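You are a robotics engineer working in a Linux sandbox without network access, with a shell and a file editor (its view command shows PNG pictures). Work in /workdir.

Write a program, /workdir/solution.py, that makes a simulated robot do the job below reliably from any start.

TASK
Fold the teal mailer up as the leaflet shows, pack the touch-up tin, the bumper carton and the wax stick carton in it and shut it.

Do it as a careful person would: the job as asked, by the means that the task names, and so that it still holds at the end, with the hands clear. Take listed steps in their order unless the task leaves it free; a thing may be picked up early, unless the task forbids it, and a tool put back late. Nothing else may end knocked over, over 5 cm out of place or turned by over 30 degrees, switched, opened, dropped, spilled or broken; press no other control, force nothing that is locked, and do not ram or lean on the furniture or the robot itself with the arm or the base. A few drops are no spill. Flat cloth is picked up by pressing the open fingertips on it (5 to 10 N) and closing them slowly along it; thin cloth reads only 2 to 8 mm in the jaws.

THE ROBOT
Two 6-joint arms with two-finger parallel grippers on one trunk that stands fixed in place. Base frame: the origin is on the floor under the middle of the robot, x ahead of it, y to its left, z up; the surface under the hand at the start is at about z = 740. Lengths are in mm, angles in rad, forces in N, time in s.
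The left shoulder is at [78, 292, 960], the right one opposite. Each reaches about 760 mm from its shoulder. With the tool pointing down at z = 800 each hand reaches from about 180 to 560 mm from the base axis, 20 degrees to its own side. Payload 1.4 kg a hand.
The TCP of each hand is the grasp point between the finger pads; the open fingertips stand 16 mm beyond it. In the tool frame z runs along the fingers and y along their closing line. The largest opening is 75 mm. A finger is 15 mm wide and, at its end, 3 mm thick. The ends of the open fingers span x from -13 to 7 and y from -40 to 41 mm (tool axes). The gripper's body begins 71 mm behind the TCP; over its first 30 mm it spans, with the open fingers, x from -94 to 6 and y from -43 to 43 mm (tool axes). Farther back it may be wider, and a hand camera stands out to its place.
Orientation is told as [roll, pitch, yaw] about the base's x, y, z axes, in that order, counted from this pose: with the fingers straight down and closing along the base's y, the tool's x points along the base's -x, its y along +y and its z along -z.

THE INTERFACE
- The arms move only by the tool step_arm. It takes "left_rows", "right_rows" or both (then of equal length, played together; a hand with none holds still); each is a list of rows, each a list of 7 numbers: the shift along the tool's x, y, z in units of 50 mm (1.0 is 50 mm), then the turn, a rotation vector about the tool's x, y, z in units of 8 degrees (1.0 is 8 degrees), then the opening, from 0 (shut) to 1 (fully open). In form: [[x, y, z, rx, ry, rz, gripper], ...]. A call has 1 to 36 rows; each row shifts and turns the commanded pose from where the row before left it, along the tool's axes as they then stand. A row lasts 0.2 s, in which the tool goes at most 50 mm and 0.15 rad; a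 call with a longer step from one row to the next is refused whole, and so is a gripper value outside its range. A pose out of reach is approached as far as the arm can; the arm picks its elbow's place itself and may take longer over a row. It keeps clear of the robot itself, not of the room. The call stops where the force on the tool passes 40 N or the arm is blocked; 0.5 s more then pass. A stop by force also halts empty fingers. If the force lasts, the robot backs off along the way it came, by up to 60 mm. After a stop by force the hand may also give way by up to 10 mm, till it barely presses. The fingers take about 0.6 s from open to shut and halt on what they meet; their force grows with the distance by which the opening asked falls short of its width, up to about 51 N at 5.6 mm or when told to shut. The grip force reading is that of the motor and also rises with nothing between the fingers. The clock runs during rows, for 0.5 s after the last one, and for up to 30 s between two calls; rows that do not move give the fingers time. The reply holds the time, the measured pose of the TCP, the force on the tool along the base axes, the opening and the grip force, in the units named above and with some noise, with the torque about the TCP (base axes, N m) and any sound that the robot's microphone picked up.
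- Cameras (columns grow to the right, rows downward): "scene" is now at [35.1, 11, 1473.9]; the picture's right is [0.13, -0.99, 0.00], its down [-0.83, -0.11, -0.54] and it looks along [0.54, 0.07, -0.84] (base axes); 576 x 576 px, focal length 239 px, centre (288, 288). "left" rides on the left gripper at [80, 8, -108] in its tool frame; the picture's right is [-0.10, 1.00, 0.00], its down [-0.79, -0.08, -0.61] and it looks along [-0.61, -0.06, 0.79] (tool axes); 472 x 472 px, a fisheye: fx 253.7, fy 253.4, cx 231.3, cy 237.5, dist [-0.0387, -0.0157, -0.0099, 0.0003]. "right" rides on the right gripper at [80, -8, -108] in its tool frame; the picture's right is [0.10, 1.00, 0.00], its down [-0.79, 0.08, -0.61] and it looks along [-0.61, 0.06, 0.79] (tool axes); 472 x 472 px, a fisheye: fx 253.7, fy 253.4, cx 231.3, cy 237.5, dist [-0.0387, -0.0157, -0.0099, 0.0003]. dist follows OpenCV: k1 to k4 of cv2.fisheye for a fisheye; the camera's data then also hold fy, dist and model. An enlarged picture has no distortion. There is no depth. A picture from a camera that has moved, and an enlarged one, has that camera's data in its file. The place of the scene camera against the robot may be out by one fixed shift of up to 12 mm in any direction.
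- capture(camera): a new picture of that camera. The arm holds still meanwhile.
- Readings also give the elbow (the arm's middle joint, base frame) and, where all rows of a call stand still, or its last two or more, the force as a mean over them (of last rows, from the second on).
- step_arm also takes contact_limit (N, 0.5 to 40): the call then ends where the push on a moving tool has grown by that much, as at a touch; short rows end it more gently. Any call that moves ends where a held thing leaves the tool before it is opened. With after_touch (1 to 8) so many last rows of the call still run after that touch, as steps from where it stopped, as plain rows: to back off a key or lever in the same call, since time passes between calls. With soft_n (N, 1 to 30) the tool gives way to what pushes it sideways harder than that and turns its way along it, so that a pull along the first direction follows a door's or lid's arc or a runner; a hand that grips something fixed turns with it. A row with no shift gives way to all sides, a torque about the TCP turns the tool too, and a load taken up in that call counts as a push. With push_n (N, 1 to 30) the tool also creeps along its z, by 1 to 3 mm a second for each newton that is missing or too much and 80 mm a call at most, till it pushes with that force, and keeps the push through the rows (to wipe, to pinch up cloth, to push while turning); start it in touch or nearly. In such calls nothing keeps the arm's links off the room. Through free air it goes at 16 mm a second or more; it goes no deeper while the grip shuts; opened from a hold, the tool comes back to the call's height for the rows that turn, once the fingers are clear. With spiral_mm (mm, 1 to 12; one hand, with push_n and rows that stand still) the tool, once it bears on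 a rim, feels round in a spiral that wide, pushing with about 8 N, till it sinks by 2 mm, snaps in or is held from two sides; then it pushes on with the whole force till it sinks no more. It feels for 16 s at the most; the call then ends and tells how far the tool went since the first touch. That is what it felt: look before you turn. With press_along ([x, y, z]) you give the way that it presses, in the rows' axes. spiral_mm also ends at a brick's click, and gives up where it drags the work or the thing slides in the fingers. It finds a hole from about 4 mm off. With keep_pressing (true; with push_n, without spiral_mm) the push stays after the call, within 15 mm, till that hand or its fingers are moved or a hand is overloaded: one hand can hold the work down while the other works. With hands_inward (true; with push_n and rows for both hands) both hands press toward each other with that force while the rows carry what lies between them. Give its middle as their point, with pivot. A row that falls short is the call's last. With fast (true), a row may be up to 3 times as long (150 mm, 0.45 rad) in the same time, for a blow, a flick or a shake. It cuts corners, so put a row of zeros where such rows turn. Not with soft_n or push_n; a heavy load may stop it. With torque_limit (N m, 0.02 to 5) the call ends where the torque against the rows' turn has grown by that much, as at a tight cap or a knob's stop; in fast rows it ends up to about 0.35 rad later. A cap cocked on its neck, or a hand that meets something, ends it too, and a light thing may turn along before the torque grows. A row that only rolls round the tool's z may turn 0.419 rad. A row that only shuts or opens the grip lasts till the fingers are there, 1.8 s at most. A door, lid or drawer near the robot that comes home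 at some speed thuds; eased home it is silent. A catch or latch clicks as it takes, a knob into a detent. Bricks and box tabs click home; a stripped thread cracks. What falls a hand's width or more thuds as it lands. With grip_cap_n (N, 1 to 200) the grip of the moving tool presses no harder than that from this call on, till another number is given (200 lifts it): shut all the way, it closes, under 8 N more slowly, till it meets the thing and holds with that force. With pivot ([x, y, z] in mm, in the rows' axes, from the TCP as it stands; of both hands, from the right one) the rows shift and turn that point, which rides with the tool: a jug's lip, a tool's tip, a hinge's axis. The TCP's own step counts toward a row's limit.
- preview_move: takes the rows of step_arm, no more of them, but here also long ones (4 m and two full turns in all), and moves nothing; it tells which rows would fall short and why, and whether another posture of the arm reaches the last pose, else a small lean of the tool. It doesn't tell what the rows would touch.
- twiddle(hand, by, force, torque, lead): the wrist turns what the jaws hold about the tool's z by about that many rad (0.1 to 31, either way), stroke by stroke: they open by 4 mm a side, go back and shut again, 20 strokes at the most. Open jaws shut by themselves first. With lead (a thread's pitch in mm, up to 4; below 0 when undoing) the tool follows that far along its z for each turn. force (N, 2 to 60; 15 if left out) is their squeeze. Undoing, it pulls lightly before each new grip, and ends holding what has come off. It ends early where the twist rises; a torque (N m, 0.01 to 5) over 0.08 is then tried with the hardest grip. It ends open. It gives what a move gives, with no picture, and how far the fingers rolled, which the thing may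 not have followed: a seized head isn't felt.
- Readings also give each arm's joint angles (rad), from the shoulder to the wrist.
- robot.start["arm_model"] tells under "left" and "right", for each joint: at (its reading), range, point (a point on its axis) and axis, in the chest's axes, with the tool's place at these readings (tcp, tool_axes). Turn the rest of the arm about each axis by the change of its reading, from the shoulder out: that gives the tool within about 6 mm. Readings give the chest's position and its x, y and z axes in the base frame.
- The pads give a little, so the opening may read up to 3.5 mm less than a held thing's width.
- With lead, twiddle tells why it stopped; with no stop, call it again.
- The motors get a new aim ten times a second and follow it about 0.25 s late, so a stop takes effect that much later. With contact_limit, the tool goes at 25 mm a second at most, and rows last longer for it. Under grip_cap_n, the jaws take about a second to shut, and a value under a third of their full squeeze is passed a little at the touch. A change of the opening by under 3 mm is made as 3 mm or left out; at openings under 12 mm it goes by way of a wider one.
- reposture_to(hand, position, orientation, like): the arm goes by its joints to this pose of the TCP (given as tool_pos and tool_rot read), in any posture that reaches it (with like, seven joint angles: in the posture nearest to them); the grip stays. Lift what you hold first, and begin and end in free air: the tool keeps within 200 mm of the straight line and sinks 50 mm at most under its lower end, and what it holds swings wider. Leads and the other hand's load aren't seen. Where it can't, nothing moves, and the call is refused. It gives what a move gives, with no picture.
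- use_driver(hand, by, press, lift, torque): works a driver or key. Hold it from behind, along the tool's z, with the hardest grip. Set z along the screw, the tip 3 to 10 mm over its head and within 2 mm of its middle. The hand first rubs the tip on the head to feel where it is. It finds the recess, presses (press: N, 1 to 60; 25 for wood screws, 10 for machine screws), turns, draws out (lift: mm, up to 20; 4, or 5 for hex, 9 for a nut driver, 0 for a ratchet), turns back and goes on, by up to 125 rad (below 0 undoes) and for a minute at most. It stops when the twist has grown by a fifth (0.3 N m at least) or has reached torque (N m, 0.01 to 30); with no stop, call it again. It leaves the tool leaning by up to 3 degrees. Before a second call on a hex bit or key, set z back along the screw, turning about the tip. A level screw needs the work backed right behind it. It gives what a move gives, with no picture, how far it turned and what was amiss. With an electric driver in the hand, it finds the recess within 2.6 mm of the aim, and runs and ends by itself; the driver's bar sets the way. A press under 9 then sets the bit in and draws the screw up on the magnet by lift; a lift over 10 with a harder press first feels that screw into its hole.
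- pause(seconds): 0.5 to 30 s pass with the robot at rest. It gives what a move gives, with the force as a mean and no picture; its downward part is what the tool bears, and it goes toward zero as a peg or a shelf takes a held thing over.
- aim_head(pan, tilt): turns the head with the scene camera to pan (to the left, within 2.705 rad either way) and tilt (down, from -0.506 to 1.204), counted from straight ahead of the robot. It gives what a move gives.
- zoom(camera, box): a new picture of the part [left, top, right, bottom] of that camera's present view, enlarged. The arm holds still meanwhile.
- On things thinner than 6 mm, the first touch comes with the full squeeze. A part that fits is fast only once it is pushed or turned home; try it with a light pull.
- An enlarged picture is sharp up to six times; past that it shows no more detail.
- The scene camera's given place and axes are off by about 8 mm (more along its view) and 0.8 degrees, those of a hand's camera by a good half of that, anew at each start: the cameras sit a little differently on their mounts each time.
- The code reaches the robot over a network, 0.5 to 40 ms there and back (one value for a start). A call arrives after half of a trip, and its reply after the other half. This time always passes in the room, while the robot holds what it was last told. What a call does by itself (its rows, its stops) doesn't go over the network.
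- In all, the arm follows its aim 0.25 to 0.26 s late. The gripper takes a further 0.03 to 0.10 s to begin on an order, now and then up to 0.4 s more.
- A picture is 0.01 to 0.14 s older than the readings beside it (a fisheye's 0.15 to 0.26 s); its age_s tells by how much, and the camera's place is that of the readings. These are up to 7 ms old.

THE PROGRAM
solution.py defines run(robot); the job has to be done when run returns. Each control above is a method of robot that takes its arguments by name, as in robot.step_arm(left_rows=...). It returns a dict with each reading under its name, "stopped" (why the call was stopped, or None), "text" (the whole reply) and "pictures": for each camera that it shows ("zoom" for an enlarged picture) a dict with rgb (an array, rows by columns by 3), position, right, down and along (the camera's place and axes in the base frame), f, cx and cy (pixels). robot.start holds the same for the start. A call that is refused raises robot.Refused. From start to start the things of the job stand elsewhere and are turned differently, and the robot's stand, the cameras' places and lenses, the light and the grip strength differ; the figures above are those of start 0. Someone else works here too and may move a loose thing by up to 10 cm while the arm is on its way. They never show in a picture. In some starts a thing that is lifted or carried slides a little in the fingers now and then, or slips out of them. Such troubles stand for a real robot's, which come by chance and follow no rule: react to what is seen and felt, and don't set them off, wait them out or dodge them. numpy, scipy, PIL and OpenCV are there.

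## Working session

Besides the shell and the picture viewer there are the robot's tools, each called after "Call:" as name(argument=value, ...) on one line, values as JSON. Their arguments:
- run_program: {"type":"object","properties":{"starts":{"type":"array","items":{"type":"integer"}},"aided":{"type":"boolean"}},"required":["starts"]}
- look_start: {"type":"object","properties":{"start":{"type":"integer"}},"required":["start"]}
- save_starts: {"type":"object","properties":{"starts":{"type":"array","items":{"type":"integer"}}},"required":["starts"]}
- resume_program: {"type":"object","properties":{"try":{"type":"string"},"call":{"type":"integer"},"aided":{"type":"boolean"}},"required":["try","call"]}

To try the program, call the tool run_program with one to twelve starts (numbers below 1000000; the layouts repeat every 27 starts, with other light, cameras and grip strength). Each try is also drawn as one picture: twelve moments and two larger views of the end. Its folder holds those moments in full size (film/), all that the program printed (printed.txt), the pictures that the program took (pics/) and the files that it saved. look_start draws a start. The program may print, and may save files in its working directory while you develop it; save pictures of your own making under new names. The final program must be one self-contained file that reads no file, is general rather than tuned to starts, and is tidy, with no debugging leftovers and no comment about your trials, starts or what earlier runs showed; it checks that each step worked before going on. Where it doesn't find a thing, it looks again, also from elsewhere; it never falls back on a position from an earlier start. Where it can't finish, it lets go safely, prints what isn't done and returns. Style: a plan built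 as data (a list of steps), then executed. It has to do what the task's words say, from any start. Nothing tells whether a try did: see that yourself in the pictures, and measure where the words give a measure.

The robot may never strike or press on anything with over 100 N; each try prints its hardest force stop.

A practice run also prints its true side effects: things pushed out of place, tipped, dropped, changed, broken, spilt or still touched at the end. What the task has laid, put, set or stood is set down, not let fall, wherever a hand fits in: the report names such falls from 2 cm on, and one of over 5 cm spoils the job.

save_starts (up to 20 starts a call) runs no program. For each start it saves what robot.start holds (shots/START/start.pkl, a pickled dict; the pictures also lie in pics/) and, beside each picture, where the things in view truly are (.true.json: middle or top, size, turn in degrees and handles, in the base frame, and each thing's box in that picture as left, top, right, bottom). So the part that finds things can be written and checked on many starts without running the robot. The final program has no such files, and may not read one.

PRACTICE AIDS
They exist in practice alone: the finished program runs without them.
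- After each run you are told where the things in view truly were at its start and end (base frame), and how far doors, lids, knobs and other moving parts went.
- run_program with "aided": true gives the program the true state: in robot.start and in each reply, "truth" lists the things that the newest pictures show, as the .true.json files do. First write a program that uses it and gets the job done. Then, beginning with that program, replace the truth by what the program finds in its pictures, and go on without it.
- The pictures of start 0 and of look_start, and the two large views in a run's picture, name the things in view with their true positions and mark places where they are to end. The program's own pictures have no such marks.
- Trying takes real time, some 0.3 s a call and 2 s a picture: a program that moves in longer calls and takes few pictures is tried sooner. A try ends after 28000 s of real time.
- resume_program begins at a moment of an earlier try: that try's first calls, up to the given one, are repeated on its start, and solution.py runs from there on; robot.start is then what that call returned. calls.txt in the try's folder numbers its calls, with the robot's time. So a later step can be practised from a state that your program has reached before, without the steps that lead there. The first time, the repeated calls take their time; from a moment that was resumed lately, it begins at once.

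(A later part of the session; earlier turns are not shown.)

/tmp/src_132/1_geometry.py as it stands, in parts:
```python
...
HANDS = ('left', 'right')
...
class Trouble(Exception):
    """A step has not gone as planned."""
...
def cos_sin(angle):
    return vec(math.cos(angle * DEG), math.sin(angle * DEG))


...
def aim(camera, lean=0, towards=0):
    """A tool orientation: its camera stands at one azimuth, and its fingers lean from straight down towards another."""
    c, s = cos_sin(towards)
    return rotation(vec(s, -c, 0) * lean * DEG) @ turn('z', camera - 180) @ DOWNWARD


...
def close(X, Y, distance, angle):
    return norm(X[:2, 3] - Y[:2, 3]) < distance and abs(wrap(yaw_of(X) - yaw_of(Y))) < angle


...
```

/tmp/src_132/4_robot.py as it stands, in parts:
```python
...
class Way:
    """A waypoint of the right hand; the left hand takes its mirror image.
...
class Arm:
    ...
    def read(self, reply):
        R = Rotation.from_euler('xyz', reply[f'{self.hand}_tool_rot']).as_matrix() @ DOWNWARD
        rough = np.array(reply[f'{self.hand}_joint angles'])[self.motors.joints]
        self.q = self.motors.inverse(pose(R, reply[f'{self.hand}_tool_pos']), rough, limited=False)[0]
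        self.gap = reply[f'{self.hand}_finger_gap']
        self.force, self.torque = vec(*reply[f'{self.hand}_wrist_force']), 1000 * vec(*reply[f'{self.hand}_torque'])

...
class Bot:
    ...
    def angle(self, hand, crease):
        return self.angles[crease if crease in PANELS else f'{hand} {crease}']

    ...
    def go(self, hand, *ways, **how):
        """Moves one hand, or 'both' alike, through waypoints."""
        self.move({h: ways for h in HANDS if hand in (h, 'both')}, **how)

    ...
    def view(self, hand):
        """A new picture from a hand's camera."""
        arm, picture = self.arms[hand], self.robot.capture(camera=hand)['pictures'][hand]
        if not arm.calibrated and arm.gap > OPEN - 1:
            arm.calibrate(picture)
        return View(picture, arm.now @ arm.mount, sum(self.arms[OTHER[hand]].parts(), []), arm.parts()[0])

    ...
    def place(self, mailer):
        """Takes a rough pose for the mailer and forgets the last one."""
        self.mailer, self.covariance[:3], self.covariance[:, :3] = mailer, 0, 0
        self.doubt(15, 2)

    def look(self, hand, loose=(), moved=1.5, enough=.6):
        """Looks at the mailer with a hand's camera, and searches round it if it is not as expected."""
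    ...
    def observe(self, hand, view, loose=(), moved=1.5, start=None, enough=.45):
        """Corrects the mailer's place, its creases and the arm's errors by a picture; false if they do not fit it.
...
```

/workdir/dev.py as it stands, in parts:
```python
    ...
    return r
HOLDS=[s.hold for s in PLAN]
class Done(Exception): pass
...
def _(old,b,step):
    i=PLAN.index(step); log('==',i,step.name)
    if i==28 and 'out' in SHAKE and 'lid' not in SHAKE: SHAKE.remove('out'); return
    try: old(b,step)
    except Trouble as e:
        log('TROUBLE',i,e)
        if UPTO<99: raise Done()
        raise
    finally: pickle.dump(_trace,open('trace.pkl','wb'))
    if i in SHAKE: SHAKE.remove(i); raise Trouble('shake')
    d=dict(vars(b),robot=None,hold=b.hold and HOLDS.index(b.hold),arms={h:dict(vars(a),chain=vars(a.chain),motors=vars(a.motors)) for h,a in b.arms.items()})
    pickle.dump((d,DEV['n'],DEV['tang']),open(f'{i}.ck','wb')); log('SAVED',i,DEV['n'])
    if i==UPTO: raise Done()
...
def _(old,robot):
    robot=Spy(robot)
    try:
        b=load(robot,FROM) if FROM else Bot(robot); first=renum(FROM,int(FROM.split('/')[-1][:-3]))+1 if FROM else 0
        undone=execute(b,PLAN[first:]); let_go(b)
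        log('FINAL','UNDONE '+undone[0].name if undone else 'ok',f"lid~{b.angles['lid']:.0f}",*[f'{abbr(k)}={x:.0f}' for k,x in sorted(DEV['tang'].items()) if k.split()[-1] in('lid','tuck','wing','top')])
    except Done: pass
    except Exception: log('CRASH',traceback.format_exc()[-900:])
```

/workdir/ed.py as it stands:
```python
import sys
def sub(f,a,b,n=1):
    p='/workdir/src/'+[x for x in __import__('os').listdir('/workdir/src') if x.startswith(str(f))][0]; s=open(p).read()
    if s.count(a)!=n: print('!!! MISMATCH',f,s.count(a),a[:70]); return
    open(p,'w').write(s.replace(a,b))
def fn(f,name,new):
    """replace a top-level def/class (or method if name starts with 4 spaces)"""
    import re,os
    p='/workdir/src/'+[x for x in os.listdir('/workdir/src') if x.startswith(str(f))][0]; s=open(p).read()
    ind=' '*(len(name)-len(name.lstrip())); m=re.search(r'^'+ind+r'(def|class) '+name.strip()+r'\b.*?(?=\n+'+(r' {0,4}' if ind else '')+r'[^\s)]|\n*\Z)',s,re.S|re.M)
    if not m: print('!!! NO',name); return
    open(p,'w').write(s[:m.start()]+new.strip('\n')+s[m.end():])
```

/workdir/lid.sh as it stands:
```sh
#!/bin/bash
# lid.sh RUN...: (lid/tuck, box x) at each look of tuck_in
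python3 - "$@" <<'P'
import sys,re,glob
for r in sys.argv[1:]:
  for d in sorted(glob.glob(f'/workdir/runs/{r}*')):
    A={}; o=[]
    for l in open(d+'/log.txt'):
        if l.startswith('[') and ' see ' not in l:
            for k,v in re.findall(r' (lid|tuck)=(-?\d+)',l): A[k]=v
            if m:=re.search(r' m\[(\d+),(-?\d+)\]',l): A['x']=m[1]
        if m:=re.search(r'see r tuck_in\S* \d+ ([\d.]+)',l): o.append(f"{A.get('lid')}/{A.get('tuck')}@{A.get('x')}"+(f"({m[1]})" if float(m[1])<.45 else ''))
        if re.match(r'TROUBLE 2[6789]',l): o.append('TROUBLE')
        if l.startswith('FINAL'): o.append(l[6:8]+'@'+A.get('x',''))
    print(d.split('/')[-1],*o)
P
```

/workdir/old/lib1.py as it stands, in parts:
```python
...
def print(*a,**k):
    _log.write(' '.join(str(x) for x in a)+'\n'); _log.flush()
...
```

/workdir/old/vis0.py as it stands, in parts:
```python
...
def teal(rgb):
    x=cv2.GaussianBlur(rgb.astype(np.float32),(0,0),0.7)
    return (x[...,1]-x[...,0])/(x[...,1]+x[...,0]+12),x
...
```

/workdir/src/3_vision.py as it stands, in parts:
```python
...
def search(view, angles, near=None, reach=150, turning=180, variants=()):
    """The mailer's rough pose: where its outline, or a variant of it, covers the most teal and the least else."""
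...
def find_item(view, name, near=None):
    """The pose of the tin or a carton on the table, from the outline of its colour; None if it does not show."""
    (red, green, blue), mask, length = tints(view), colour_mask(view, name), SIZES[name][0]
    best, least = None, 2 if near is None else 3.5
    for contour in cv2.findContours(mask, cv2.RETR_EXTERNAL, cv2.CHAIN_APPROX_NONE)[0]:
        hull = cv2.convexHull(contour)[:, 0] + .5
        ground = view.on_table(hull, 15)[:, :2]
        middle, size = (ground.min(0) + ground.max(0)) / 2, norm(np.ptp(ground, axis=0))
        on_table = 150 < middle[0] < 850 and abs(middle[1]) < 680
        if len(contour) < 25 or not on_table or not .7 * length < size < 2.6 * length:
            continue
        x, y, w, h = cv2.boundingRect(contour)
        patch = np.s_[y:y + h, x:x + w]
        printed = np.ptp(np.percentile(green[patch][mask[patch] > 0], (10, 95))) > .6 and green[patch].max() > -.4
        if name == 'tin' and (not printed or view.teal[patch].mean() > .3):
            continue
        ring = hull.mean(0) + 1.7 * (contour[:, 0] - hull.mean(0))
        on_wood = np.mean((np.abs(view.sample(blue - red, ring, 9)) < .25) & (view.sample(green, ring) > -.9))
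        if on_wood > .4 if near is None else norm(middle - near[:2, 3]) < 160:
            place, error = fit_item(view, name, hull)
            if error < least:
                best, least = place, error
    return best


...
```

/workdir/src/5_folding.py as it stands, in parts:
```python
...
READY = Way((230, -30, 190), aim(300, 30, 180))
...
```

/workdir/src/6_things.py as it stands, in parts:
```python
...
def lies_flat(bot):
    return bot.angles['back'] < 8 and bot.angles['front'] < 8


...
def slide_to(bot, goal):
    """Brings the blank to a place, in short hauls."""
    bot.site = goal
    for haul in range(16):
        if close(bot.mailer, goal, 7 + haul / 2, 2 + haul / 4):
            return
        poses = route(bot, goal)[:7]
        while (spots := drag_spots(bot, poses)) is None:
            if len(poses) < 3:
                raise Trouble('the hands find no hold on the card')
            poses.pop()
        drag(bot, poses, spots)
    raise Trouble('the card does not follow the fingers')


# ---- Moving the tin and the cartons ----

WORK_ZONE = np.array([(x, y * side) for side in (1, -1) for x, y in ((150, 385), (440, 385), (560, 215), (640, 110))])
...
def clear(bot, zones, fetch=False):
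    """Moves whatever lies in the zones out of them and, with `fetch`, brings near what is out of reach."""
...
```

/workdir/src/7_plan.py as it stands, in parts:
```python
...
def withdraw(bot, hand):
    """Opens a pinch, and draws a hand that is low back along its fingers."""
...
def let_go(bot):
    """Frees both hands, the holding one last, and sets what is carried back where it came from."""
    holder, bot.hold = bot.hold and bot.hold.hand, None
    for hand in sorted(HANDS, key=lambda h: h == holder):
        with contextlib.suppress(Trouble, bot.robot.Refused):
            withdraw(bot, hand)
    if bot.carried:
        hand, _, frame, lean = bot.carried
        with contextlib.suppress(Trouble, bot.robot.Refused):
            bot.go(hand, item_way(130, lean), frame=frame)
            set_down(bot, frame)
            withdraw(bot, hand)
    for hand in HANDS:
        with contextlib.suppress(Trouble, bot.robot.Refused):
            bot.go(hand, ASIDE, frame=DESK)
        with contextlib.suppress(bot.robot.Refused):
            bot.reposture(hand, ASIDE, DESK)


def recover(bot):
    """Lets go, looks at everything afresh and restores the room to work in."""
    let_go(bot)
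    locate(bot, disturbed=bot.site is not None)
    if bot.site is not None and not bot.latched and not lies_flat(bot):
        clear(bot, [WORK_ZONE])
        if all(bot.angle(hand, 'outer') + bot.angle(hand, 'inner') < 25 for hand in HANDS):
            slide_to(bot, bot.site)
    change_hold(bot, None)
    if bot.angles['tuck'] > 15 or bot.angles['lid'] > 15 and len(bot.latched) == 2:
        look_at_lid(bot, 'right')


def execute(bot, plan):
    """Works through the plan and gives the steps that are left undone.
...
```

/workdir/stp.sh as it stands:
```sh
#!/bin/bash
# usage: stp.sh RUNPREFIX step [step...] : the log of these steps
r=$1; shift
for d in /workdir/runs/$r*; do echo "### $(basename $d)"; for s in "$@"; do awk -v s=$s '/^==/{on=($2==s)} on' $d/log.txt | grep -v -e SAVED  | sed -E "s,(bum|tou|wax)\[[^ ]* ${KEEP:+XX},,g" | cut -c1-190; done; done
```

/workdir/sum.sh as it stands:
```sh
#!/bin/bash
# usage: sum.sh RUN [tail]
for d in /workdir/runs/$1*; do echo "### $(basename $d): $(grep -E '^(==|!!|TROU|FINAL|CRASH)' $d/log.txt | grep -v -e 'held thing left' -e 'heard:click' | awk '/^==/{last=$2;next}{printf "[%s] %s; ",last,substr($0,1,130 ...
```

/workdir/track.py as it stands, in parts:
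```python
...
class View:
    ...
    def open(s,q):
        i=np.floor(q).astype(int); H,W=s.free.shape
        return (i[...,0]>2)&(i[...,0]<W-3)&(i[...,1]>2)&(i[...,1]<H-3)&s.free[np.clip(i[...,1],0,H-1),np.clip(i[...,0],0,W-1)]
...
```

View /tmp/m.jpg

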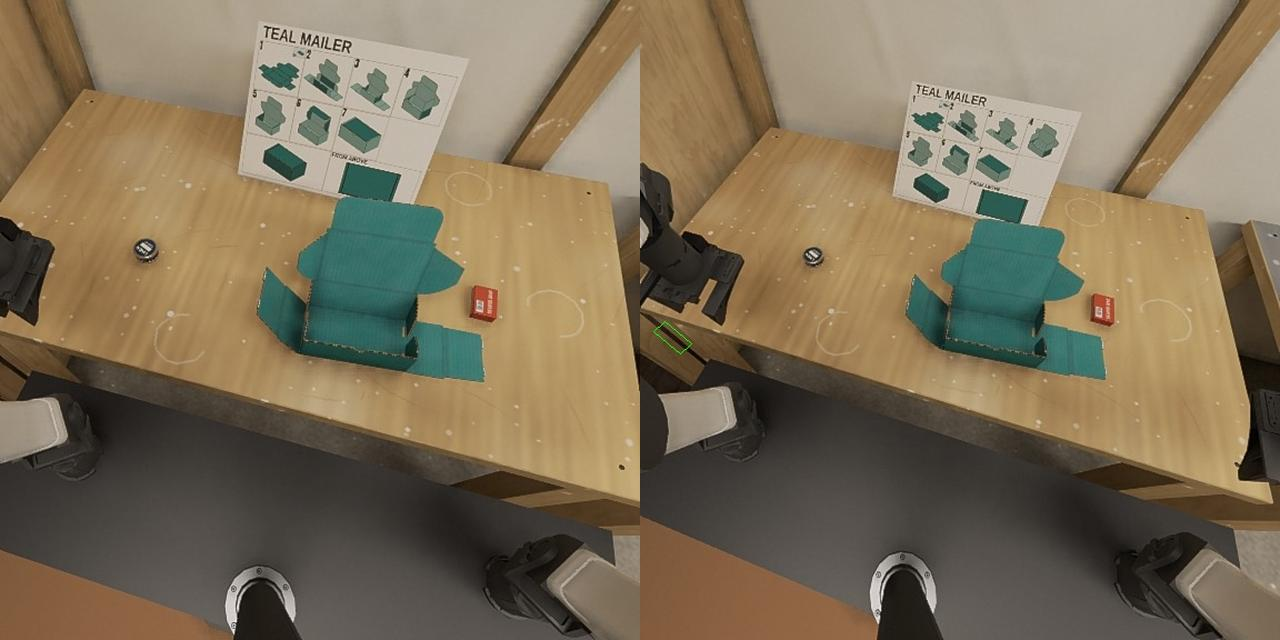

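```bash
cd /workdir && cat > /tmp/e.py <<'E'
from ed import *
sub(3,"""        if name == 'tin' and (not printed or view.teal[patch].mean() > .3):
            continue
""","""        dark = np.median(red[patch][mask[patch] > 0]) < -1.1
        if (not printed or view.teal[patch].mean() > .3) if name == 'tin' else dark:
            continue
""")
sub(6,"""# ---- Moving the tin and the cartons ----
""",'''def carry_back(bot):
    """Takes the mailer by its standing front wall and slides it back to its place."""
    def way(height, gap=None, **more):
        return Way((20, -56.4 - 20 * cos_sin(bot.angles['front'])[0], height), aim(0, 17, 180), gap, **more)

    hand = 'left' if 'left' in bot.latched else 'right'
    for _ in range(4):
        if close(bot.mailer, bot.site, 10, 3):
            return
        bot.go(hand, READY, way(170, 44), way(100), settle=2)
        bot.look(hand, {'front': 4})
        bot.go(hand, way(85), way(28, step=10), trim=1)
        bot.go(hand, way(28, 0), settle=6, grip_cap_n=12)
        if bot.arms[hand].gap < .5:
            raise Trouble('the front wall is not between the fingers')
        bot.go(hand, way(28, step=6), frame=bot.site, settle=2, trim=2)
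        bot.go(hand, way(28, 30), frame=bot.site, settle=3, grip_cap_n=200)
        bot.go(hand, way(100, step=12), way(130, 44), frame=bot.site, settle=2)
        bot.mailer, view = bot.site, bot.view(hand)
        bot.observe(hand, view, {'front': 4}, moved=8, start=search(view, bot.angles, bot.site, 80, 15))
    raise Trouble('the card does not follow the fingers')


# ---- Moving the tin and the cartons ----
''')
sub(6,"""    raise Trouble('the card does not follow the fingers')


def carry_back""","""    raise Trouble('the card does not follow the fingers')


def carry_back""")
sub(7,"""        with contextlib.suppress(Trouble, bot.robot.Refused):
            withdraw(bot, hand)
    if bot.carried:""","""        for _ in range(2):
            with contextlib.suppress(Trouble, bot.robot.Refused):
                withdraw(bot, hand)
                break
    if bot.carried:""")
sub(7,"""    if bot.site is not None and not bot.latched and not lies_flat(bot):
        clear(bot, [WORK_ZONE])
        if all(bot.angle(hand, 'outer') + bot.angle(hand, 'inner') < 25 for hand in HANDS):
            slide_to(bot, bot.site)
""","""    if bot.site is not None and not lies_flat(bot):
        if not bot.latched:
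            clear(bot, [WORK_ZONE])
        if bot.angles['front'] < 70:
            slide_to(bot, bot.site)
        elif bot.angles['lid'] < 15:
            carry_back(bot)
""")
s=open('/workdir/dev.py').read()
s=s.replace("hold=b.hold and HOLDS.index(b.hold)","hold=HOLDS.index(b.hold) if b.hold and b.hold in HOLDS else None")
open('/workdir/dev.py','w').write(s)
E
PYTHONPATH=/workdir python3 /tmp/e.py; ./go.sh 15 99 132_start94; sed -i 's/undone=execute(b,PLAN\[first:\])/undone=execute(b,PLAN,first)/' dev.py; python3 - <<'E'
s=open('/workdir/dev.py').read()
s=s.replace("HOLDS=[s.hold","import inspect\nexec(open('/workdir/src/7_plan.py').read().split('def execute')[1].split('\\n\\n\\n')[0].join(['def execute','']).replace('(bot, plan):','(bot, plan, first):').replace('= 0, -1, Counter()','= first, first - 1, Counter()'))\nHOLDS=[s.hold")
open('/workdir/dev.py','w').write(s)
E
./go.sh 15 99 132_start94; python3 -c "
import sys; sys.path.insert(0,'/workdir'); import os; os.chdir('/tmp'); import solution; print(solution.execute.__code__.co_varnames)"
```

```text
132_start94 SAVED 15 345
132_start94 SAVED 15 345
('bot', 'plan', 'first', 'index', 'reached', 'failures', 'troubled', 'trouble')
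```

Call:
resume_program(try="132_start94", call=345, aided=true)

```text
start 94: the program ran to its end; ended at 1248 s after 390 calls; force stops 0; side effects: none; picture: runs/135_start94/film.png
truly, at the start (base frame, mm): teal mailer middle [371.0, 111.0, 741.0], turned -67.0 degrees; touch-up tin middle [508.0, 403.0, 751.0], turned 65.0 degrees; teal mailer inside top [375.0, 112.0, 743.0], turned -67.0 degrees; bumper carton middle [557.0, -189.0, 750.0], turned -136.0 degrees; wax stick carton middle [659.0, -190.0, 749.0], turned -174.0 degrees; teal mailer left outer wall middle [318.0, 238.0, 741.0], turned to -0.0 degrees (shut 90.0, open 0.0); teal mailer left back ear middle [405.0, 261.0, 741.0], turned to 0.0 degrees (shut 90.0, open 0.0); teal mailer back wall middle [455.0, 146.0, 741.0], turned to -0.0 degrees (shut 90.0, open 0.0); teal mailer left wall top middle [303.0, 273.0, 741.0], turned to 0.0 degrees (shut 90.0, open 0.0); teal mailer left front ear middle [240.0, 191.0, 741.0], turned to -0.0 degrees (shut 90.0, open 0.0); teal mailer front wall middle [287.0, 75.0, 741.0], turned to 0.0 degrees (shut 90.0, open 0.0); teal mailer left inner wall middle [288.0, 307.0, 741.0], turned to 0.0 degrees (shut 90.0, open 0.0); teal mailer left lid wing middle [492.0, 289.0, 741.0], turned to 0.0 degrees (shut 90.0, open 0.0); teal mailer lid middle [537.0, 181.0, 741.0], turned to -0.0 degrees (shut 90.0, open 0.0); teal mailer right outer wall middle [425.0, -17.0, 741.0], turned to -0.0 degrees (shut 90.0, open 0.0); teal mailer right back ear middle [502.0, 30.0, 741.0], turned to 0.0 degrees (shut 90.0, open 0.0)
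truly, at the end (base frame, mm): teal mailer middle [411.0, 10.0, 741.0], turned -92.0 degrees; touch-up tin middle [414.0, 67.0, 754.0], turned 50.0 degrees; teal mailer inside top [415.0, 10.0, 743.0], turned -92.0 degrees; bumper carton middle [410.0, 2.0, 753.0], turned 179.0 degrees; wax stick carton middle [407.0, -56.0, 752.0], turned -180.0 degrees; teal mailer left front ear middle [382.0, 111.0, 775.0], turned to 89.5 degrees (shut 90.0, open 0.0); teal mailer left wall top middle [414.0, 110.0, 811.0], turned to 80.5 degrees (shut 90.0, open 0.0); teal mailer right wall top middle [408.0, -90.0, 811.0], turned to 80.8 degrees (shut 90.0, open 0.0); teal mailer right front ear middle [377.0, -89.0, 775.0], turned to 89.5 degrees (shut 90.0, open 0.0); teal mailer left outer wall middle [414.0, 113.0, 776.0], turned to 89.7 degrees (shut 90.0, open 0.0); teal mailer left inner wall middle [414.0, 106.0, 778.0], turned to 98.8 degrees (shut 90.0, open 0.0); teal mailer right outer wall middle [408.0, -94.0, 776.0], turned to 89.7 degrees (shut 90.0, open 0.0); teal mailer left lid wing middle [415.0, 100.0, 783.0], turned to 94.7 degrees (shut 90.0, open 0.0); teal mailer right inner wall middle [408.0, -87.0, 778.0], turned to 98.6 degrees (shut 90.0, open 0.0); teal mailer right lid wing middle [410.0, -81.0, 783.0], turned to 93.5 degrees (shut 90.0, open 0.0)
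truly, parts that move: teal mailer left outer wall turns from 90 (shut) to 0 (open) degrees: -0 at the start, -0 to 92.5 on the way, 89.7 at the end; teal mailer left back ear turns from 90 (shut) to 0 (open) degrees: 0 at the start, 0 to 96.5 on the way, 89.5 at the end; teal mailer back wall turns from 90 (shut) to 0 (open) degrees: -0 at the start, -0 to 91.1 on the way, 90.9 at the end; teal mailer left wall top turns from 90 (shut) to 0 (open) degrees: 0 at the start, -7.5 to 99.6 on the way, 80.5 at the end; teal mailer left front ear turns from 90 (shut) to 0 (open) degrees: -0 at the start, -0 to 159.2 on the way, 89.5 at the end; teal mailer front wall turns from 90 (shut) to 0 (open) degrees: 0 at the start, 0 to 90.3 on the way, 89.4 at the end; teal mailer left inner wall turns from 90 (shut) to 0 (open) degrees: 0 at the start, -20.3 to 109.9 on the way, 98.8 at the end; teal mailer left lid wing turns from 90 (shut) to 0 (open) degrees: 0 at the start, -40.1 to 166.8 on the way, 94.7 at the end
Trouble in the step "roll the left side wall and latch it": the card does not give way.
```

```bash
cd /workdir && ./sum.sh 135; cat runs/135*/log.txt | grep -v SAVED | cut -c1-150 | sed -n '20,110p'
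```

```text
### 135_start94: [17] TROUBLE 17 the card does not give way; [29] FINAL ok lid~89 lt=80 lw=95 lid=92 rt=81 rw=94 tuck=88; last: 29
TROUBLE 17 the card does not give way
RECOVER
[363] withdraw:6 lbe=91 lfe=101 li=-2 lo=91 lt=7 m[415,-3]-92 | l [121,414,73] e[13,4,0] g43
[364] withdraw:8 back=73 lfe=92 li=2 lt=5 m[414,-3]-92 | l [142,351,161] e[1,-1,0] g43
[365] withdraw:8 lw=48 m[414,-4]-92 | r [92,388,109] e[-1,0,1] g0
[366] let_go:16 lbe=87 | l [429,209,209] e[-1,-1,-1] g43
[368] let_go:16 lo=50 | r [431,209,210] e[1,-1,0] g0
[370] survey:2  | l [428,210,209] e[-2,0,-1] g43 | r [430,209,209] e[0,-1,-1] g0
[373] locate_mailer:12  | l [203,340,179] e[0,-2,-1] g75 | r [196,342,179] e[-2,1,-1] g75
rescan lo:90>60/50
[375] see l locate_mailer:17 175 0.84  [  5.4 -14.6   0.1] lfe:86/92 lw:0/48
[375] see r locate_mailer:17 227 0.87  [ 1.4 -2.8  1.2] lfe:86/92 lw:0/48 lid:5/-2 rbe:88/91 rfe:86/90
rescan lid:5>0/-2 lfe:86>86/92 lt:2>5/5 lw:0>54/48 rbe:88>96/91
[377] see l locate_mailer:17 199 0.92  [-0.4  0.6  0.3] lfe:85/92 rfe:86/90
[377] see r locate_mailer:17 234 0.93  [-0.1 -0.8  0.8] lfe:85/92 rfe:86/90
[377] find wax (array([ 665.8, -195.8]), -170) [659, -190, 749]-174
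[377] find tin (array([512.7, 400.5]), -9) [508, 403, 751]65
[377] find bum (array([ 570.1, -315.7]), 179) [567, -310, 750]179
[378] carry_back:9  | r [20,-60,98] e[0,-2,-2] g44
[379] see r carry_back:10 187 0.86  [-0.7  0.1 -2.1] lfe:85/92
[381] carry_back:11  | r [20,-58,27] e[0,0,-1] g44
[382] carry_back:12 front=89 m[414,-3]-92 | r [19,-57,26] e[-1,0,-2] g3
[385] carry_back:15 back=74 m[404,1]-89 | r [19,349,28] e[-1,0,0] g3
[386] carry_back:16  | r [22,347,28] e[2,-1,0] g30
[387] carry_back:17  | r [18,351,132] e[-2,2,2] g44
[388] see r carry_back:19 220 0.83  [-1.3 -0.7 -2. ] lfe:85/92
[389] change_hold:6  | l [231,-31,189] e[1,-1,-1] g75 | r [231,-28,190] e[1,2,0] g44
recovered lfe:85/92
== 14 stand the back wall upright
[390] change_hold:6  | l [231,-31,190] e[1,-1,0] g75 | r [230,-30,191] e[0,0,1] g44
[391] take:2  | r [91,-25,105] e[-1,-2,0] g0
[392] see r take:3 196 0.87  [-0.3 -0.3  1.8] lfe:85/92
[393] take:4  | r [69,-21,22] e[2,-2,-2] g0
[394] see r take:5 121 0.85  [0.4 1.4 0.2] lfe:85/92
[395] take:6  | r [64,-22,7] e[3,-4,-1] g0
[396] take:10  | r [63,-23,1] e[3,-5,-1] g0
[397] straighten:9  | l [163,108,110] e[-5,0,0] g0
[398] see l straighten:10 215 0.72  [-0.3 -3.2 -1.6] lo:46/50 lbe:84/87 back:74/74 lfe:85/92 front:91/89
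[399] straighten:15  | l [78,98,114] e[0,0,1] g0
[400] straighten:16 back=79 | l [76,85,116] e[-2,0,-1] g0
[401] straighten:16 back=85 | l [78,72,120] e[0,-4,1] g0
[402] straighten:16 back=88 | l [79,64,120] e[1,-2,0] g0
[403] straighten:16  | l [79,64,120] e[1,-1,0] g0
[404] straighten:17  | l [172,93,115] e[4,1,0] g0
[405] see l straighten:18 196 0.66  [-0.4  1.8  0.4] lo:46/50 back:88/88 lt:10/5 lfe:85/92 front:91/89
[406] straighten:20  | l [216,93,116] e[3,1,1] g0
== 16 push the left wing out of the way
[407] change_hold:3  | l [227,-30,195] e[-3,0,5] g0
[408] release:1  | r [90,-20,108] e[-1,2,3] g0
[409] change_hold:6  | l [229,-29,192] e[-1,1,2] g0
[410] take:1  | r [150,-71,171] e[0,-1,1] g50
[411] see r take:2 349 0.91  [-0.1 -2.1  0.1] lo:46/50 lt:10/5 lfe:85/92
[415] take:3  | r [51,65,194] e[1,-1,-1] g14
[416] take:4  | r [51,64,194] e[1,-2,-1] g2
[417] take:7  | r [51,64,193] e[1,-2,-3] g2
[418] push_wing:8  | l [104,8,130] e[1,-3,-3] g0
[419] see l push_wing:9 238 0.76  [ 1.5  2.5 -1.6] lt:10/5 lfe:87/92 lid:-4/-1
[420] push_wing:11 lw=-40 m[404,1]-90 | l [130,84,119] e[3,-6,-8] g0
[421] push_wing:12 lw=-6 | l [107,12,133] e[-1,-1,0] g0
[422] see l push_wing:14 215 0.7  [-0.1 -0.5 -0.3] lfe:86/92
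== 17 roll the left side wall and latch it
[423] change_hold:3  | l [232,-27,187] e[2,3,-3] g0
[424] release:1 m[404,1]-89 | r [122,66,284] e[2,0,4] g40
[425] change_hold:6  | l [229,-31,190] e[-1,-1,0] g0
[426] take:2  | r [92,-23,105] e[0,0,0] g0
[427] see r take:3 214 0.87  [ 1.2  5.2 -0.2] lfe:86/92
[428] take:4  | r [69,-21,22] e[2,-2,-1] g0
[429] see r take:5 117 0.82  [0.4 1.5 0.4] lfe:86/92
[430] take:6  | r [65,-21,9] e[3,-2,0] g0
[431] take:10  | r [65,-24,1] e[5,-6,-1] g0
[432] turn_side:41 lo=58 | l [153,-8,71] e[-1,0,-1] g0
[433] turn_side:42 lo=61 | l [149,-8,73] e[-4,0,1] g0
[434] turn_side:42 lo=74 | l [132,-10,83] e[-4,-2,2] g6
[435] turn_side:42 lbe=89 lo=82 | l [120,-9,87] e[-1,-1,1] g16
[436] turn_side:42 lbe=90 lo=90 | l [107,-11,80] e[2,-3,-7] g26
[437] turn_side:42 lbe=96 lfe=96 li=10 lt=45 | l [98,-7,77] e[5,1,-8] g32
[438] turn_side:42 li=16 lt=41 | l [89,-5,84] e[-1,3,2] g32
[439] turn_side:42 li=18 lt=52 | l [85,-5,80] e[-1,3,1] g32
[440] turn_side:42 lt=65 | l [83,-6,76] e[-1,2,0] g32
[441] turn_side:42 lt=75 | l [81,-7,72] e[-2,1,1] g32
[442] turn_side:42 lbe=93 lfe=93 li=20 lt=87 | l [80,-7,68] e[-2,1,0] g29
[443] turn_side:42 lbe=91 lfe=92 lt=99 | l [82,-7,62] e[0,1,-1] g26
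[444] turn_side:42 li=35 | l [80,-7,54] e[0,1,-2] g26
[445] turn_side:42 lfe=91 li=43 | l [75,-11,43] e[1,-3,-4] g32
[446] turn_side:42 lbe=90 li=44 | l [67,-11,34] e[1,-3,-3] g38
[447] turn_side:42  | l [66,-11,33] e[1,-3,-1] g38
[448] turn_side:42 li=56 | l [77,-8,28] e[3,0,0] g29
[449] turn_side:42 li=66 lt=96 | l [83,-8,27] e[2,0,2] g24
[450] roll_side:10 lfe=90 li=110 lt=70 | l [102,-8,30] e[2,0,0] g9
[451] roll_side:12  | l [103,-8,30] e[3,0,0] g14
[452] roll_side:13 back=87 | l [102,-9,30] e[2,-1,0] g9
```

```bash
cd /workdir && ./lid.sh 132 135 127; ./stp.sh 132_start86 26 27 | cut -c1-150; grep -B6 -A3 "TROUBLE 26" runs/132_start90/log.txt | cut -c1-400
```

```text
132_start83 2/87@414 5/110@414 16/114@414 29/114@414 41/114@414 56/111@416(0.41) 66/106@422 ok@416
132_start84 2/82@408 8/108@409 10/114@409 22/114@409 34/114@409 53/112@410(0.34) 68/105@417 ok@411
132_start85 3/81@401 10/109@401 23/115@401 37/115@403 51/114@408 69/104@416 ok@410
132_start86 4/84@403 11/105@403(0.41) 8/122@401 14/122@396 17/127@380 16/122@370 15/115@366 18/113@365 23/112@363 28/113@363 36/114@362 44/114@362 54/110@363(0.36) 66/106@364 ok@357
132_start87 3/85@398 8/110@399 20/115@399 33/115@399 47/115@401 66/106@408 ok@402
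132_start88 3/84@399 6/112@399 17/115@399 28/115@399 41/115@399 58/109@402 68/104@408 ok@401
132_start89 2/83@422 8/105@422 10/114@422 23/114@422 36/114@422 48/114@425(0.38) 64/106@432 ok@426
132_start90 TROUBLE 2/81@404 8/106@404 8/115@404 16/122@403 19/124@390 19/121@378 20/116@377 25/113@375 32/112@374 41/111@374 54/110@375 64/107@375 ok@369
132_start91 3/85@408 8/110@408 19/114@408 32/114@408 45/114@408(0.44) 61/109@413(0.42) 68/105@419 ok@412
132_start92 3/87@432 8/108@432 9/115@432 21/115@432 33/115@432 47/115@432 66/106@439 ok@431
132_start93 2/86@410 7/110@414 10/115@414 17/119@411 22/122@400 24/121@391 24/115@389 29/112@389 35/110@389 42/111@389 54/109@390(0.31) 64/106@395 ok@390
132_start94 UN@424
135_start94 4/83@408 10/108@408 10/114@408 19/120@408 25/121@398 26/120@390 28/114@389 35/113@385 42/110@385 52/109@386(0.37) 41/111@389 41/112@401 60/107@409 70/104@417 ok@411
127_start62 2/88@434 8/107@434 9/115@434 22/115@434 35/115@434 48/115@434 62/111@439 ok@433
127_start65 3/86@426 8/107@426 10/114@426 22/114@426 35/114@426 47/114@426 60/113@430 66/107@436 ok@431
127_start73 2/91@426 7/112@426 19/115@426 31/115@427 45/115@431 62/108@436 59/107@446 57/107@461 56/104@480(0.21) TROUBLE 36/76@474 48/86@491 59/84@501(0.2) TROUBLE 37/77@496 50/88@514 56/88@524(0.39) 72/79@533(0.35) TROUBLE 47/73@533 58/78@552(0.37) TROUBLE 47/75@561 61/79@581(0.35) 63/78@590(0.32) 64/74@599(0.33) 64/75@609(0.37) 70/72@613(0.36) TROUBLE UN@614
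127_start78 3/86@412 6/108@412 17/114@412 29/114@412 41/114@413 52/114@415 66/106@421 ok@415
127_start81 2/88@411 6/112@411 17/115@411 29/115@411 42/115@413 62/107@422 71/103@432 ok@429
127_start82 4/84@414 9/109@414 12/114@414 25/114@414 38/117@416 49/117@418(0.36) 65/106@423 ok@416
### 132_start86
== 26 bend the tuck flap
[541] bend_tuck:6 lid=7 m[402,-5]-91 tuck=11 | l [53,39,189] e[3,-11,-6] g2
[542] bend_tuck:6 tuck=34 | l [53,38,188] e[3,-7,-4] g2
[543] bend_tuck:6 lid=5 m[402,-5]-91t2 tuck=60 | l [53,42,185] e[3,1,-2] g2
[544] bend_tuck:6 lid=4 m[402,-5]-91t1 tuck=81 | l [53,38,182] e[3,-2,0] g2
[545] straddle:3 m[403,-6]-91 | r [-1,9,224] e[-1,0,-3] g65
[546] see r straddle:4 120 0.54  [ 3.2  0.3 -1. ] lid:2/3 back:89/90 tuck:78/81
[549] straddle:6 | r [1,12,192] e[1,3,-1] g60
[550] straddle:7  | r [1,12,189] e[1,3,-1] g56
[551] straddle:8 | r [1,13,188] e[1,4,2] g56
[552] bend_tuck:10 lid=5 m[403,-6]-91t1 tuck=82 | l [54,39,181] e[4,0,-1] g28
[553] bend_tuck:12 lw=94 lid=4 m[403,-6]-91 tuck=84 | l [231,-31,186] e[1,-1,-4] g28
== 27 tuck the flap in
[554] see r tuck_in:13 148 0.5  [-0.8 -1.3 -0.1] lid:3/4 back:89/90 tuck:81/84
[555] tuck_in:26 tuck=96 | r [0,10,178] e[0,6,-2] g56
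[556] tuck_in:26 back=90 lid=8 tuck=96 | r [0,2,173] e[0,-1,0] g56
[557] tuck_in:26 lid=10 tuck=99 | r [-1,-3,169] e[-1,-6,2] g53
[558] tuck_in:26 back=91 tuck=105 | r [-1,-4,163] e[-1,-8,2] g49
[559] tuck_in:26 lid=11 | r [0,-4,163] e[0,-7,2] g49
[560] see r tuck_in:13 122 0.41  [ 2.7  2.8 -0.1] lid:10/11 back:89/91 tuck:105/106
[561] tuck_in:26 lid=13 tuck=110 | r [2,-4,158] e[2,0,0] g49
[562] tuck_in:26 lid=15 tuck=111 | r [2,-5,156] e[2,-1,0] g49
[563] tuck_in:26 lid=12 tuck=113 | r [2,-7,153] e[2,-3,-1] g49
[564] tuck_in:26 lid=8 m[401,-5]-91 tuck=122 | r [0,-3,149] e[0,0,-2] g48
[565] tuck_in:26  | r [0,-3,149] e[0,1,-2] g48
[566] see r tuck_in:13 147 0.8  [ 1.   2.4 -1.3] lid:10/8 back:89/91 tuck:120/122
[567] tuck_in:26 lid=9 m[400,-5]-91 | r [1,-4,147] e[1,4,-7] g48
[568] tuck_in:26 m[397,-4]-91t1 | r [-1,-11,147] e[-1,3,-2] g48
[569] tuck_in:26 lid=11 m[396,-3]-90t2 | r [-1,-17,146] e[-1,2,2] g48
[570] tuck_in:26 lid=14 | r [-2,-21,142] e[-2,2,3] g48
[571] see r tuck_in:13 141 0.75  [ 5.4  4.4 -0.2] lid:18/14 back:89/91 tuck:111/121
[572] tuck_in:26 lid=14 m[389,1]-90 | r [1,-17,140] e[1,2,-3] g48
[573] tuck_in:26 lid=15 m[380,3]-89 | r [-3,-28,139] e[-3,-4,1] g48
[574] tuck_in:26 tuck=125 | r [-3,-26,135] e[-3,1,3] g48
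[575] tuck_in:26 lid=17 tuck=127 | r [-3,-29,131] e[-3,2,4] g48
[576] see r tuck_in:13 142 0.8  [ 2.4 13.9 -0.3] lid:18/17 back:89/91 tuck:123/127
[577] tuck_in:26 lid=11 m[376,1]-91 tuck=121 | r [5,-16,141] e[5,6,-8] g51
[578] tuck_in:26 lid=13 m[371,1]-92t1 | r [3,-26,141] e[3,2,-3] g51
[579] tuck_in:26 lid=14 m[370,3]-91t1 | r [1,-29,139] e[1,3,1] g51
[580] tuck_in:26 lid=16 m[370,4]-91t1 tuck=122 | r [0,-31,135] e[0,6,3] g51
[581] see r tuck_in:13 170 0.85  [ 1.2 11.4 -1.7] lid:18/16 back:89/91 tuck:120/122
[582] tuck_in:26 lid=8 m[370,6]-91t3 tuck=115 | r [0,-17,149] e[0,7,-4] g54
[583] tuck_in:26 lid=10 m[366,4]-91t3 | r [0,-25,148] e[0,5,0] g54
[584] tuck_in:26 lid=12 | r [0,-27,145] e[0,7,3] g54
[585] tuck_in:26 lid=15 m[366,5]-91t2 | r [0,-29,140] e[0,10,4] g54
[586] see r tuck_in:13 143 0.74  [ 2.6  3.8 -0.5] lid:19/15 back:89/91 tuck:111/116
[587] tuck_in:26 lid=10 m[366,7]-91t1 tuck=112 | r [1,-15,148] e[1,10,-3] g54
[588] tuck_in:26 lid=13 m[365,7]-91t2 | r [0,-23,146] e[0,8,0] g54
[589] tuck_in:26 lid=15 m[365,7]-91t1 | r [0,-25,142] e[0,10,3] g54
[590] tuck_in:26 lid=18 tuck=113 | r [0,-29,138] e[0,11,4] g54
[591] see r tuck_in:13 142 0.78  [1.8 1.9 1.3] lid:20/18 back:89/91 tuck:109/113
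[592] tuck_in:26 lid=12 m[364,9]-91 tuck=112 | r [1,-16,147] e[1,11,0] g54
[593] tuck_in:26 lid=16 m[363,9]-91 | r [0,-24,142] e[0,8,1] g54
[594] tuck_in:26 lid=19 | r [-1,-27,138] e[-1,9,2] g54
[595] tuck_in:26 lid=23 | r [0,-31,132] e[0,10,3] g54
[596] see r tuck_in:13 153 0.91  [0.1 1.7 0.9] lid:24/23 back:89/91 tuck:111/112
[597] tuck_in:26 lid=17 | r [1,-21,140] e[1,9,-1] g54
[598] tuck_in:26 lid=21 | r [-1,-27,136] e[-1,8,0] g54
[599] tuck_in:26 lid=24 | r [0,-31,131] e[0,8,1] g54
[600] tuck_in:26 lid=28 tuck=113 | r [0,-35,125] e[0,8,2] g54
[601] see r tuck_in:13 153 0.88  [0.3 0.5 0.1] lid:29/28 back:89/91 tuck:111/113
[602] tuck_in:26 lid=24 m[362,9]-91 tuck=114 | r [1,-27,131] e[1,9,0] g52
[603] tuck_in:26 lid=28 | r [0,-33,126] e[0,7,0] g52
[604] tuck_in:26 lid=32 | r [0,-36,120] e[0,8,1] g52
[605] tuck_in:26 lid=36 | r [0,-39,114] e[0,8,2] g52
[606] see r tuck_in:13 130 0.82  [-0.3  0.4 -0.1] lid:36/36 back:89/91 tuck:112/114
[607] tuck_in:26 lid=33 | r [1,-35,119] e[1,8,-1] g52
[608] tuck_in:26 lid=37 | r [0,-40,112] e[0,6,0] g52
[609] tuck_in:26 lid=40 | r [0,-42,108] e[0,6,1] g52
[610] tuck_in:26 lid=44 | r [0,-45,101] e[0,6,2] g52
[611] see r tuck_in:13 127 0.51  [-0.3  0.3  0.8] lid:43/44 back:89/91 tuck:112/113
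[612] tuck_in:26 tuck=110 | r [1,-44,104] e[1,4,-3] g52
[613] tuck_in:26 lid=47 | r [0,-47,100] e[0,3,0] g52
[614] tuck_in:26 lid=51 m[363,10]-91 | r [-1,-48,93] e[-1,4,1] g52
[615] tuck_in:26 lid=54 | r [-1,-49,89] e[-1,5,4] g52
[616] see r tuck_in:13 141 0.36  [ 0.2 -0.5 -0.1] lid:53/54 back:89/91 tuck:109/110
[617] tuck_in:26 lid=56 m[362,10]-91 tuck=112 | r [0,-47,89] e[0,3,0] g48
[618] tuck_in:26 lid=57 tuck=109 | r [0,-51,85] e[0,0,0] g52
[619] tuck_in:26 lid=62 m[363,10]-91 tuck=106 | r [0,-52,78] e[0,0,-1] g52
[620] tuck_in:26 lid=66 m[364,10]-91 | r [-1,-51,74] e[-1,1,1] g52
[621] see r tuck_in:13 180 0.59  [-0.7 -2.3  1.4] lid:64/66 back:89/91 tuck:105/106
[622] tuck_in:29 lid=78 m[359,7]-91 tuck=99 | r [1,-14,87] e[1,-7,-9] g70
[572] straddle:6 wax[404,-69,752]1 | r [-1,7,194] e[-1,-2,0] g60
[573] straddle:7  | r [0,7,190] e[0,-2,0] g56
[574] straddle:8  | r [1,7,190] e[1,-1,2] g56
[575] bend_tuck:10 tuck=80 | l [51,38,182] e[1,-1,0] g28
!! 576  left hand out of reach, approached as far as the arm can:row 15 (row 15: joint 3 at its end (1 is at the shoulder); short by 8.0 mm and 0.122 rad)
[576] bend_tuck:12  | l [191,11,216] e[0,0,0] g28
TROUBLE 26 a hand was held up
RECOVER
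[577] withdraw:6 back=91 lid=6 tuck=67 | r [1,436,193] e[-1,1,7] g75
[578] withdraw:8 bum[404,-16,753]-180 lid=2 tou[410,47,754]49 tuck=47 wax[404,-70,752]1 | r [66,444,275] e[0,-2,1] g75
```

```bash
cd /workdir && sed -i 's/for k,v in re.findall(r. (lid|tuck)=/for k,v in re.findall(r'"'"' (lid|tuck|lw|rw)=/; s/        if m:=re.search(r.see r tuck_in/        if "tuck the flap in" in l: o.append(f"w{A.get('"'"'lw'"'"')},{A.get('"'"'rw'"'"')}")\n&/' lid.sh; ./lid.sh 11 12 132 | grep "w[0-9]" | cut -c1-210; diff <(sed -n '/^def tuck_in/,/^def press_home/p' /tmp/src_127/5_folding.py) <(sed -n '/^def tuck_in/,/^def press_home/p' src/5_folding.py)
```

```text
116_start47 w97,99 3/86@410 7/111@410 15/114@410 26/114@410 42/114@410 53/115@410 60/115@410 TROUBLE w97,99 33/83@403 42/108@403 53/115@404 61/115@404 67/114@404 ok@403
117_start52 w95,98 2/94@418 5/111@418 15/115@418 27/115@418 42/115@418 58/115@419 64/115@419 ok@419
117_start53 w95,96 2/91@419 8/110@419 17/115@419 28/119@419 41/118@419 52/116@419(0.34) 64/107@419 ok@419
117_start54 w96,96 2/92@407 4/111@407 10/115@407 26/115@407 39/115@407 52/115@407 61/115@407 ok@407
117_start55 w95,95 5/91@413 7/110@413 14/117@413 25/115@413 40/113@412 52/118@412(0.41) 63/112@412(0.39) ok@412
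117_start56 w97,95 3/92@411 6/108@411 9/114@411 21/114@411 38/114@411 53/114@414(0.43) 61/114@415 61/114@416 ok@415
117_start57 w98,98 4/90@422 5/112@422 12/115@422 25/115@422 39/115@422 55/115@422(0.27) 61/115@422 ok@423
117_start58 w97,97 -0/91@393 3/110@393 6/114@393 12/114@393 32/114@398 49/108@421(0.16) TROUBLE w97,97 22/82@400 TROUBLE w97,97 19/82@400 27/110@400 35/115@401 54/115@406(0.44) 64/115@407 TROUBLE ok@408
117_start59 w95,96 3/87@408 8/109@408 7/119@408 11/121@408 25/116@407 38/116@407 50/114@407 63/109@407 ok@407
118_start47 w97,99 3/83@410 9/106@410 12/115@410 27/115@418 41/115@424 50/115@430(0.32) 63/106@440 ok@433
119_start47 w97,99 3/83@410 9/109@410 20/115@410 32/115@410 45/115@412 60/108@419(0.35) 67/105@421(0.41) ok@416
120_start60 w96,96 3/84@402 7/108@402 17/115@402 29/115@402 42/115@403 53/115@405 65/108@409(0.42) ok@402
120_start61 w94,95 3/87@401 7/105@401 9/116@401 18/122@395 17/128@380 23/127@371 24/124@362 24/120@354 25/117@353 28/112@352 34/111@352 42/112@352 TROUBLE w94,95 31/86@342 41/101@352 46/103@359 49/110@367 64/10
120_start62 w99,97 3/95@420 7/111@420 15/115@420 25/115@420 36/115@420 49/114@422 64/106@428 ok@420
120_start63 w95,97 3/82@405 7/106@405 8/114@405 20/114@405 31/114@405 45/114@407 61/108@413 68/105@421 ok@414
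120_start64 w98,96 3/84@406 8/111@406 18/115@406 30/115@406 42/115@406 55/115@410 67/105@415 ok@409
120_start65 w94,97 3/86@423 8/112@423 19/114@423 31/114@423 44/114@428 60/108@432 67/105@439(0.44) ok@432
120_start66 w92,96 3/84@410 10/105@410 10/115@410 22/115@410 35/115@411 46/115@415 60/111@418 67/106@425 ok@420
120_start67 TROUBLE w96,96 4/82@390 11/108@390 12/115@390 23/115@390 35/115@390 46/115@391 60/111@396 70/104@401 ok@394
121_start61 w91,96 4/84@399 9/107@399(0.42) 11/115@399 24/115@399 38/115@399 46/115@405 64/106@411 ok@404
121_start62 w92,97 3/84@427 8/110@427 20/115@426 32/115@427 46/115@429 62/111@437 ok@432
121_start64 w98,96 3/88@409 6/111@409 17/115@409 30/115@409 43/115@410 57/111@414 64/106@421 ok@416
121_start68 w92,95 4/82@402 10/103@402 10/117@402 18/120@402 21/124@390 22/118@387 22/113@386 28/110@386 35/110@386 42/112@386 54/110@388(0.37) 61/108@388 67/105@390 ok@385
121_start69 w98,96 5/81@410 11/107@410 14/115@412 30/115@412 46/115@416 65/106@425 ok@420
121_start70 w97,95 3/85@410 8/108@412 11/115@412 24/115@412 39/115@412 53/108@423(0.31) 67/105@435 ok@430
121_start71 w92,97 3/82@396 8/109@396 21/115@396 34/115@396 48/115@397 67/105@405 ok@398
121_start72 w92,96 3/84@404 8/109@404 15/120@404 20/122@394 21/119@392 23/118@386 24/112@384 29/111@384 34/111@384 42/113@384 49/113@385(0.44) 59/112@386 63/109@387 ok@381
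122_start73 w97,96 2/85@419 8/110@419 19/114@419 32/114@419 45/114@419 60/110@424 67/106@433 ok@427
122_start74 w97,98 3/86@418 7/106@418 10/115@418 23/115@418 36/115@420 48/115@425 63/106@437 72/103@440 ok@435
122_start75 w94,97 3/83@412 7/109@412 8/115@412 21/115@412 35/115@412 47/115@414 65/106@424 ok@419
122_start76 w97,96 3/84@410 8/108@411 9/115@411 22/115@411 34/115@411 47/115@412 64/107@419 ok@412
122_start77 w95,99 4/81@395 11/104@395 12/114@396 26/114@396 41/114@400 53/114@409 67/106@419 ok@415
122_start78 w97,-0 2/87@424 8/107@424 10/115@425 23/115@425 33/115@425 45/115@429 59/115@431(0.32) ok@429
122_start79 w97,96 3/83@415 8/111@415 20/115@415 32/115@415 44/115@417 57/111@422 66/106@429 ok@423
122_start80 w96,97 2/85@416 8/107@416 9/115@416 21/115@416 34/115@416 46/115@416 62/112@419 ok@413
127_start62 w98,96 2/88@434 8/107@434 9/115@434 22/115@434 35/115@434 48/115@434 62/111@439 ok@433
127_start65 w96,96 3/86@426 8/107@426 10/114@426 22/114@426 35/114@426 47/114@426 60/113@430 66/107@436 ok@431
127_start73 w94,97 2/91@426 7/112@426 19/115@426 31/115@427 45/115@431 62/108@436 59/107@446 57/107@461 56/104@480(0.21) TROUBLE w94,97 36/76@474 48/86@491 59/84@501(0.2) TROUBLE w94,97 37/77@496 50/88@514 56/8
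127_start78 w94,96 3/86@412 6/108@412 17/114@412 29/114@412 41/114@413 52/114@415 66/106@421 ok@415
127_start81 w97,96 2/88@411 6/112@411 17/115@411 29/115@411 42/115@413 62/107@422 71/103@432 ok@429
127_start82 w92,96 4/84@414 9/109@414 12/114@414 25/114@414 38/117@416 49/117@418(0.36) 65/106@423 ok@416
129_start73 wNone,None None/None@None 8/112@426 19/115@426 32/115@426 45/115@427 TROUBLE w94,97 36/82@411 47/105@411 48/108@412(0.39) 53/115@413(0.42) 66/105@430 ok@422
132_start83 w92,96 2/87@414 5/110@414 16/114@414 29/114@414 41/114@414 56/111@416(0.41) 66/106@422 ok@416
132_start84 w99,98 2/82@408 8/108@409 10/114@409 22/114@409 34/114@409 53/112@410(0.34) 68/105@417 ok@411
132_start85 w97,97 3/81@401 10/109@401 23/115@401 37/115@403 51/114@408 69/104@416 ok@410
132_start86 w94,95 4/84@403 11/105@403(0.41) 8/122@401 14/122@396 17/127@380 16/122@370 15/115@366 18/113@365 23/112@363 28/113@363 36/114@362 44/114@362 54/110@363(0.36) 66/106@364 ok@357
132_start87 w92,96 3/85@398 8/110@399 20/115@399 33/115@399 47/115@401 66/106@408 ok@402
132_start88 w97,97 3/84@399 6/112@399 17/115@399 28/115@399 41/115@399 58/109@402 68/104@408 ok@401
132_start89 w97,96 2/83@422 8/105@422 10/114@422 23/114@422 36/114@422 48/114@425(0.38) 64/106@432 ok@426
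132_start90 TROUBLE w94,96 2/81@404 8/106@404 8/115@404 16/122@403 19/124@390 19/121@378 20/116@377 25/113@375 32/112@374 41/111@374 54/110@375 64/107@375 ok@369
132_start91 w98,95 3/85@408 8/110@408 19/114@408 32/114@408 45/114@408(0.44) 61/109@413(0.42) 68/105@419 ok@412
132_start92 w95,97 3/87@432 8/108@432 9/115@432 21/115@432 33/115@432 47/115@432 66/106@439 ok@431
132_start93 w93,96 2/86@410 7/110@414 10/115@414 17/119@411 22/122@400 24/121@391 24/115@389 29/112@389 35/110@389 42/111@389 54/109@390(0.31) 64/106@395 ok@390
3,5c3,7
<     def way(lid, tuck):
<         inward, forward = np.interp(tuck, (90, 110), (4, 2.5)), np.interp(tuck, (90, 110), (-1.5, 1.5))
<         return straddle_way(bot, lid, tuck, force=turn('x', lid) @ (0, -forward, -inward))
---
>     def way(lid, tuck, propping=False):
>         wedged = 0 if propping else np.clip((tuck - 90) / 20, 0, 1)
>         _, push, up = turn('x', lid) @ (0, 1.5 - 3 * wedged, 1.5 * wedged - 4)
>         spared = max(push, 0) * (wedged > .75)  # or the box would slide
>         return straddle_way(bot, lid, tuck, force=(0, push - spared, up - spared / 2))
7c9,10
<     if not over_box(bot, hand):
---
>     if not over_box(bot, hand):  # a lid that has sprung half open passes the push on to the box
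>         change_hold(bot, Anchor(OTHER[hand], (99, -8), aim(0, 52, 180), 60, force=18, height=72))
15c18
<         if not seen or tuck < np.interp(lid, (45, 62), (55, 100)):
---
>         if not seen or tuck < np.interp(lid, (55, 62), (55, 95)):
17c20
<         if stage and tuck > 95:
---
>         if stage and tuck > 95 and lid < 56:
19c22
<         if tuck < clearing - 5:
---
>         if tuck < clearing - 5 and lid < 56:
21c24
<             path = zip(sweep(lid, min(lid + 3, 52), 5), [*sweep(tuck, goal, 4), goal])
---
>             path = zip(sweep(lid, min(lid + 3, 44), 5), [*sweep(tuck, goal, 4), goal], [lid > 30] * 5)
23,24c26,27
<             path = [(angle, aimed) for angle in sweep(lid, lid + np.clip(62 - lid, 4, 15), 4)]
<         extra = firmly(bot, hand, [way(*angles) for angles in path], extra, most=(1, 1, 5))  # or the box would slide
---
>             path = [(angle, aimed) for angle in sweep(lid, lid + np.clip(64 - lid, 4, 15), 4)]
>         extra = firmly(bot, hand, [way(*each) for each in path], extra, most=(1, 1, 5))
28a32,34
>     if bot.hold:
>         bot.hold.release(bot)
>         bot.hold = None
```

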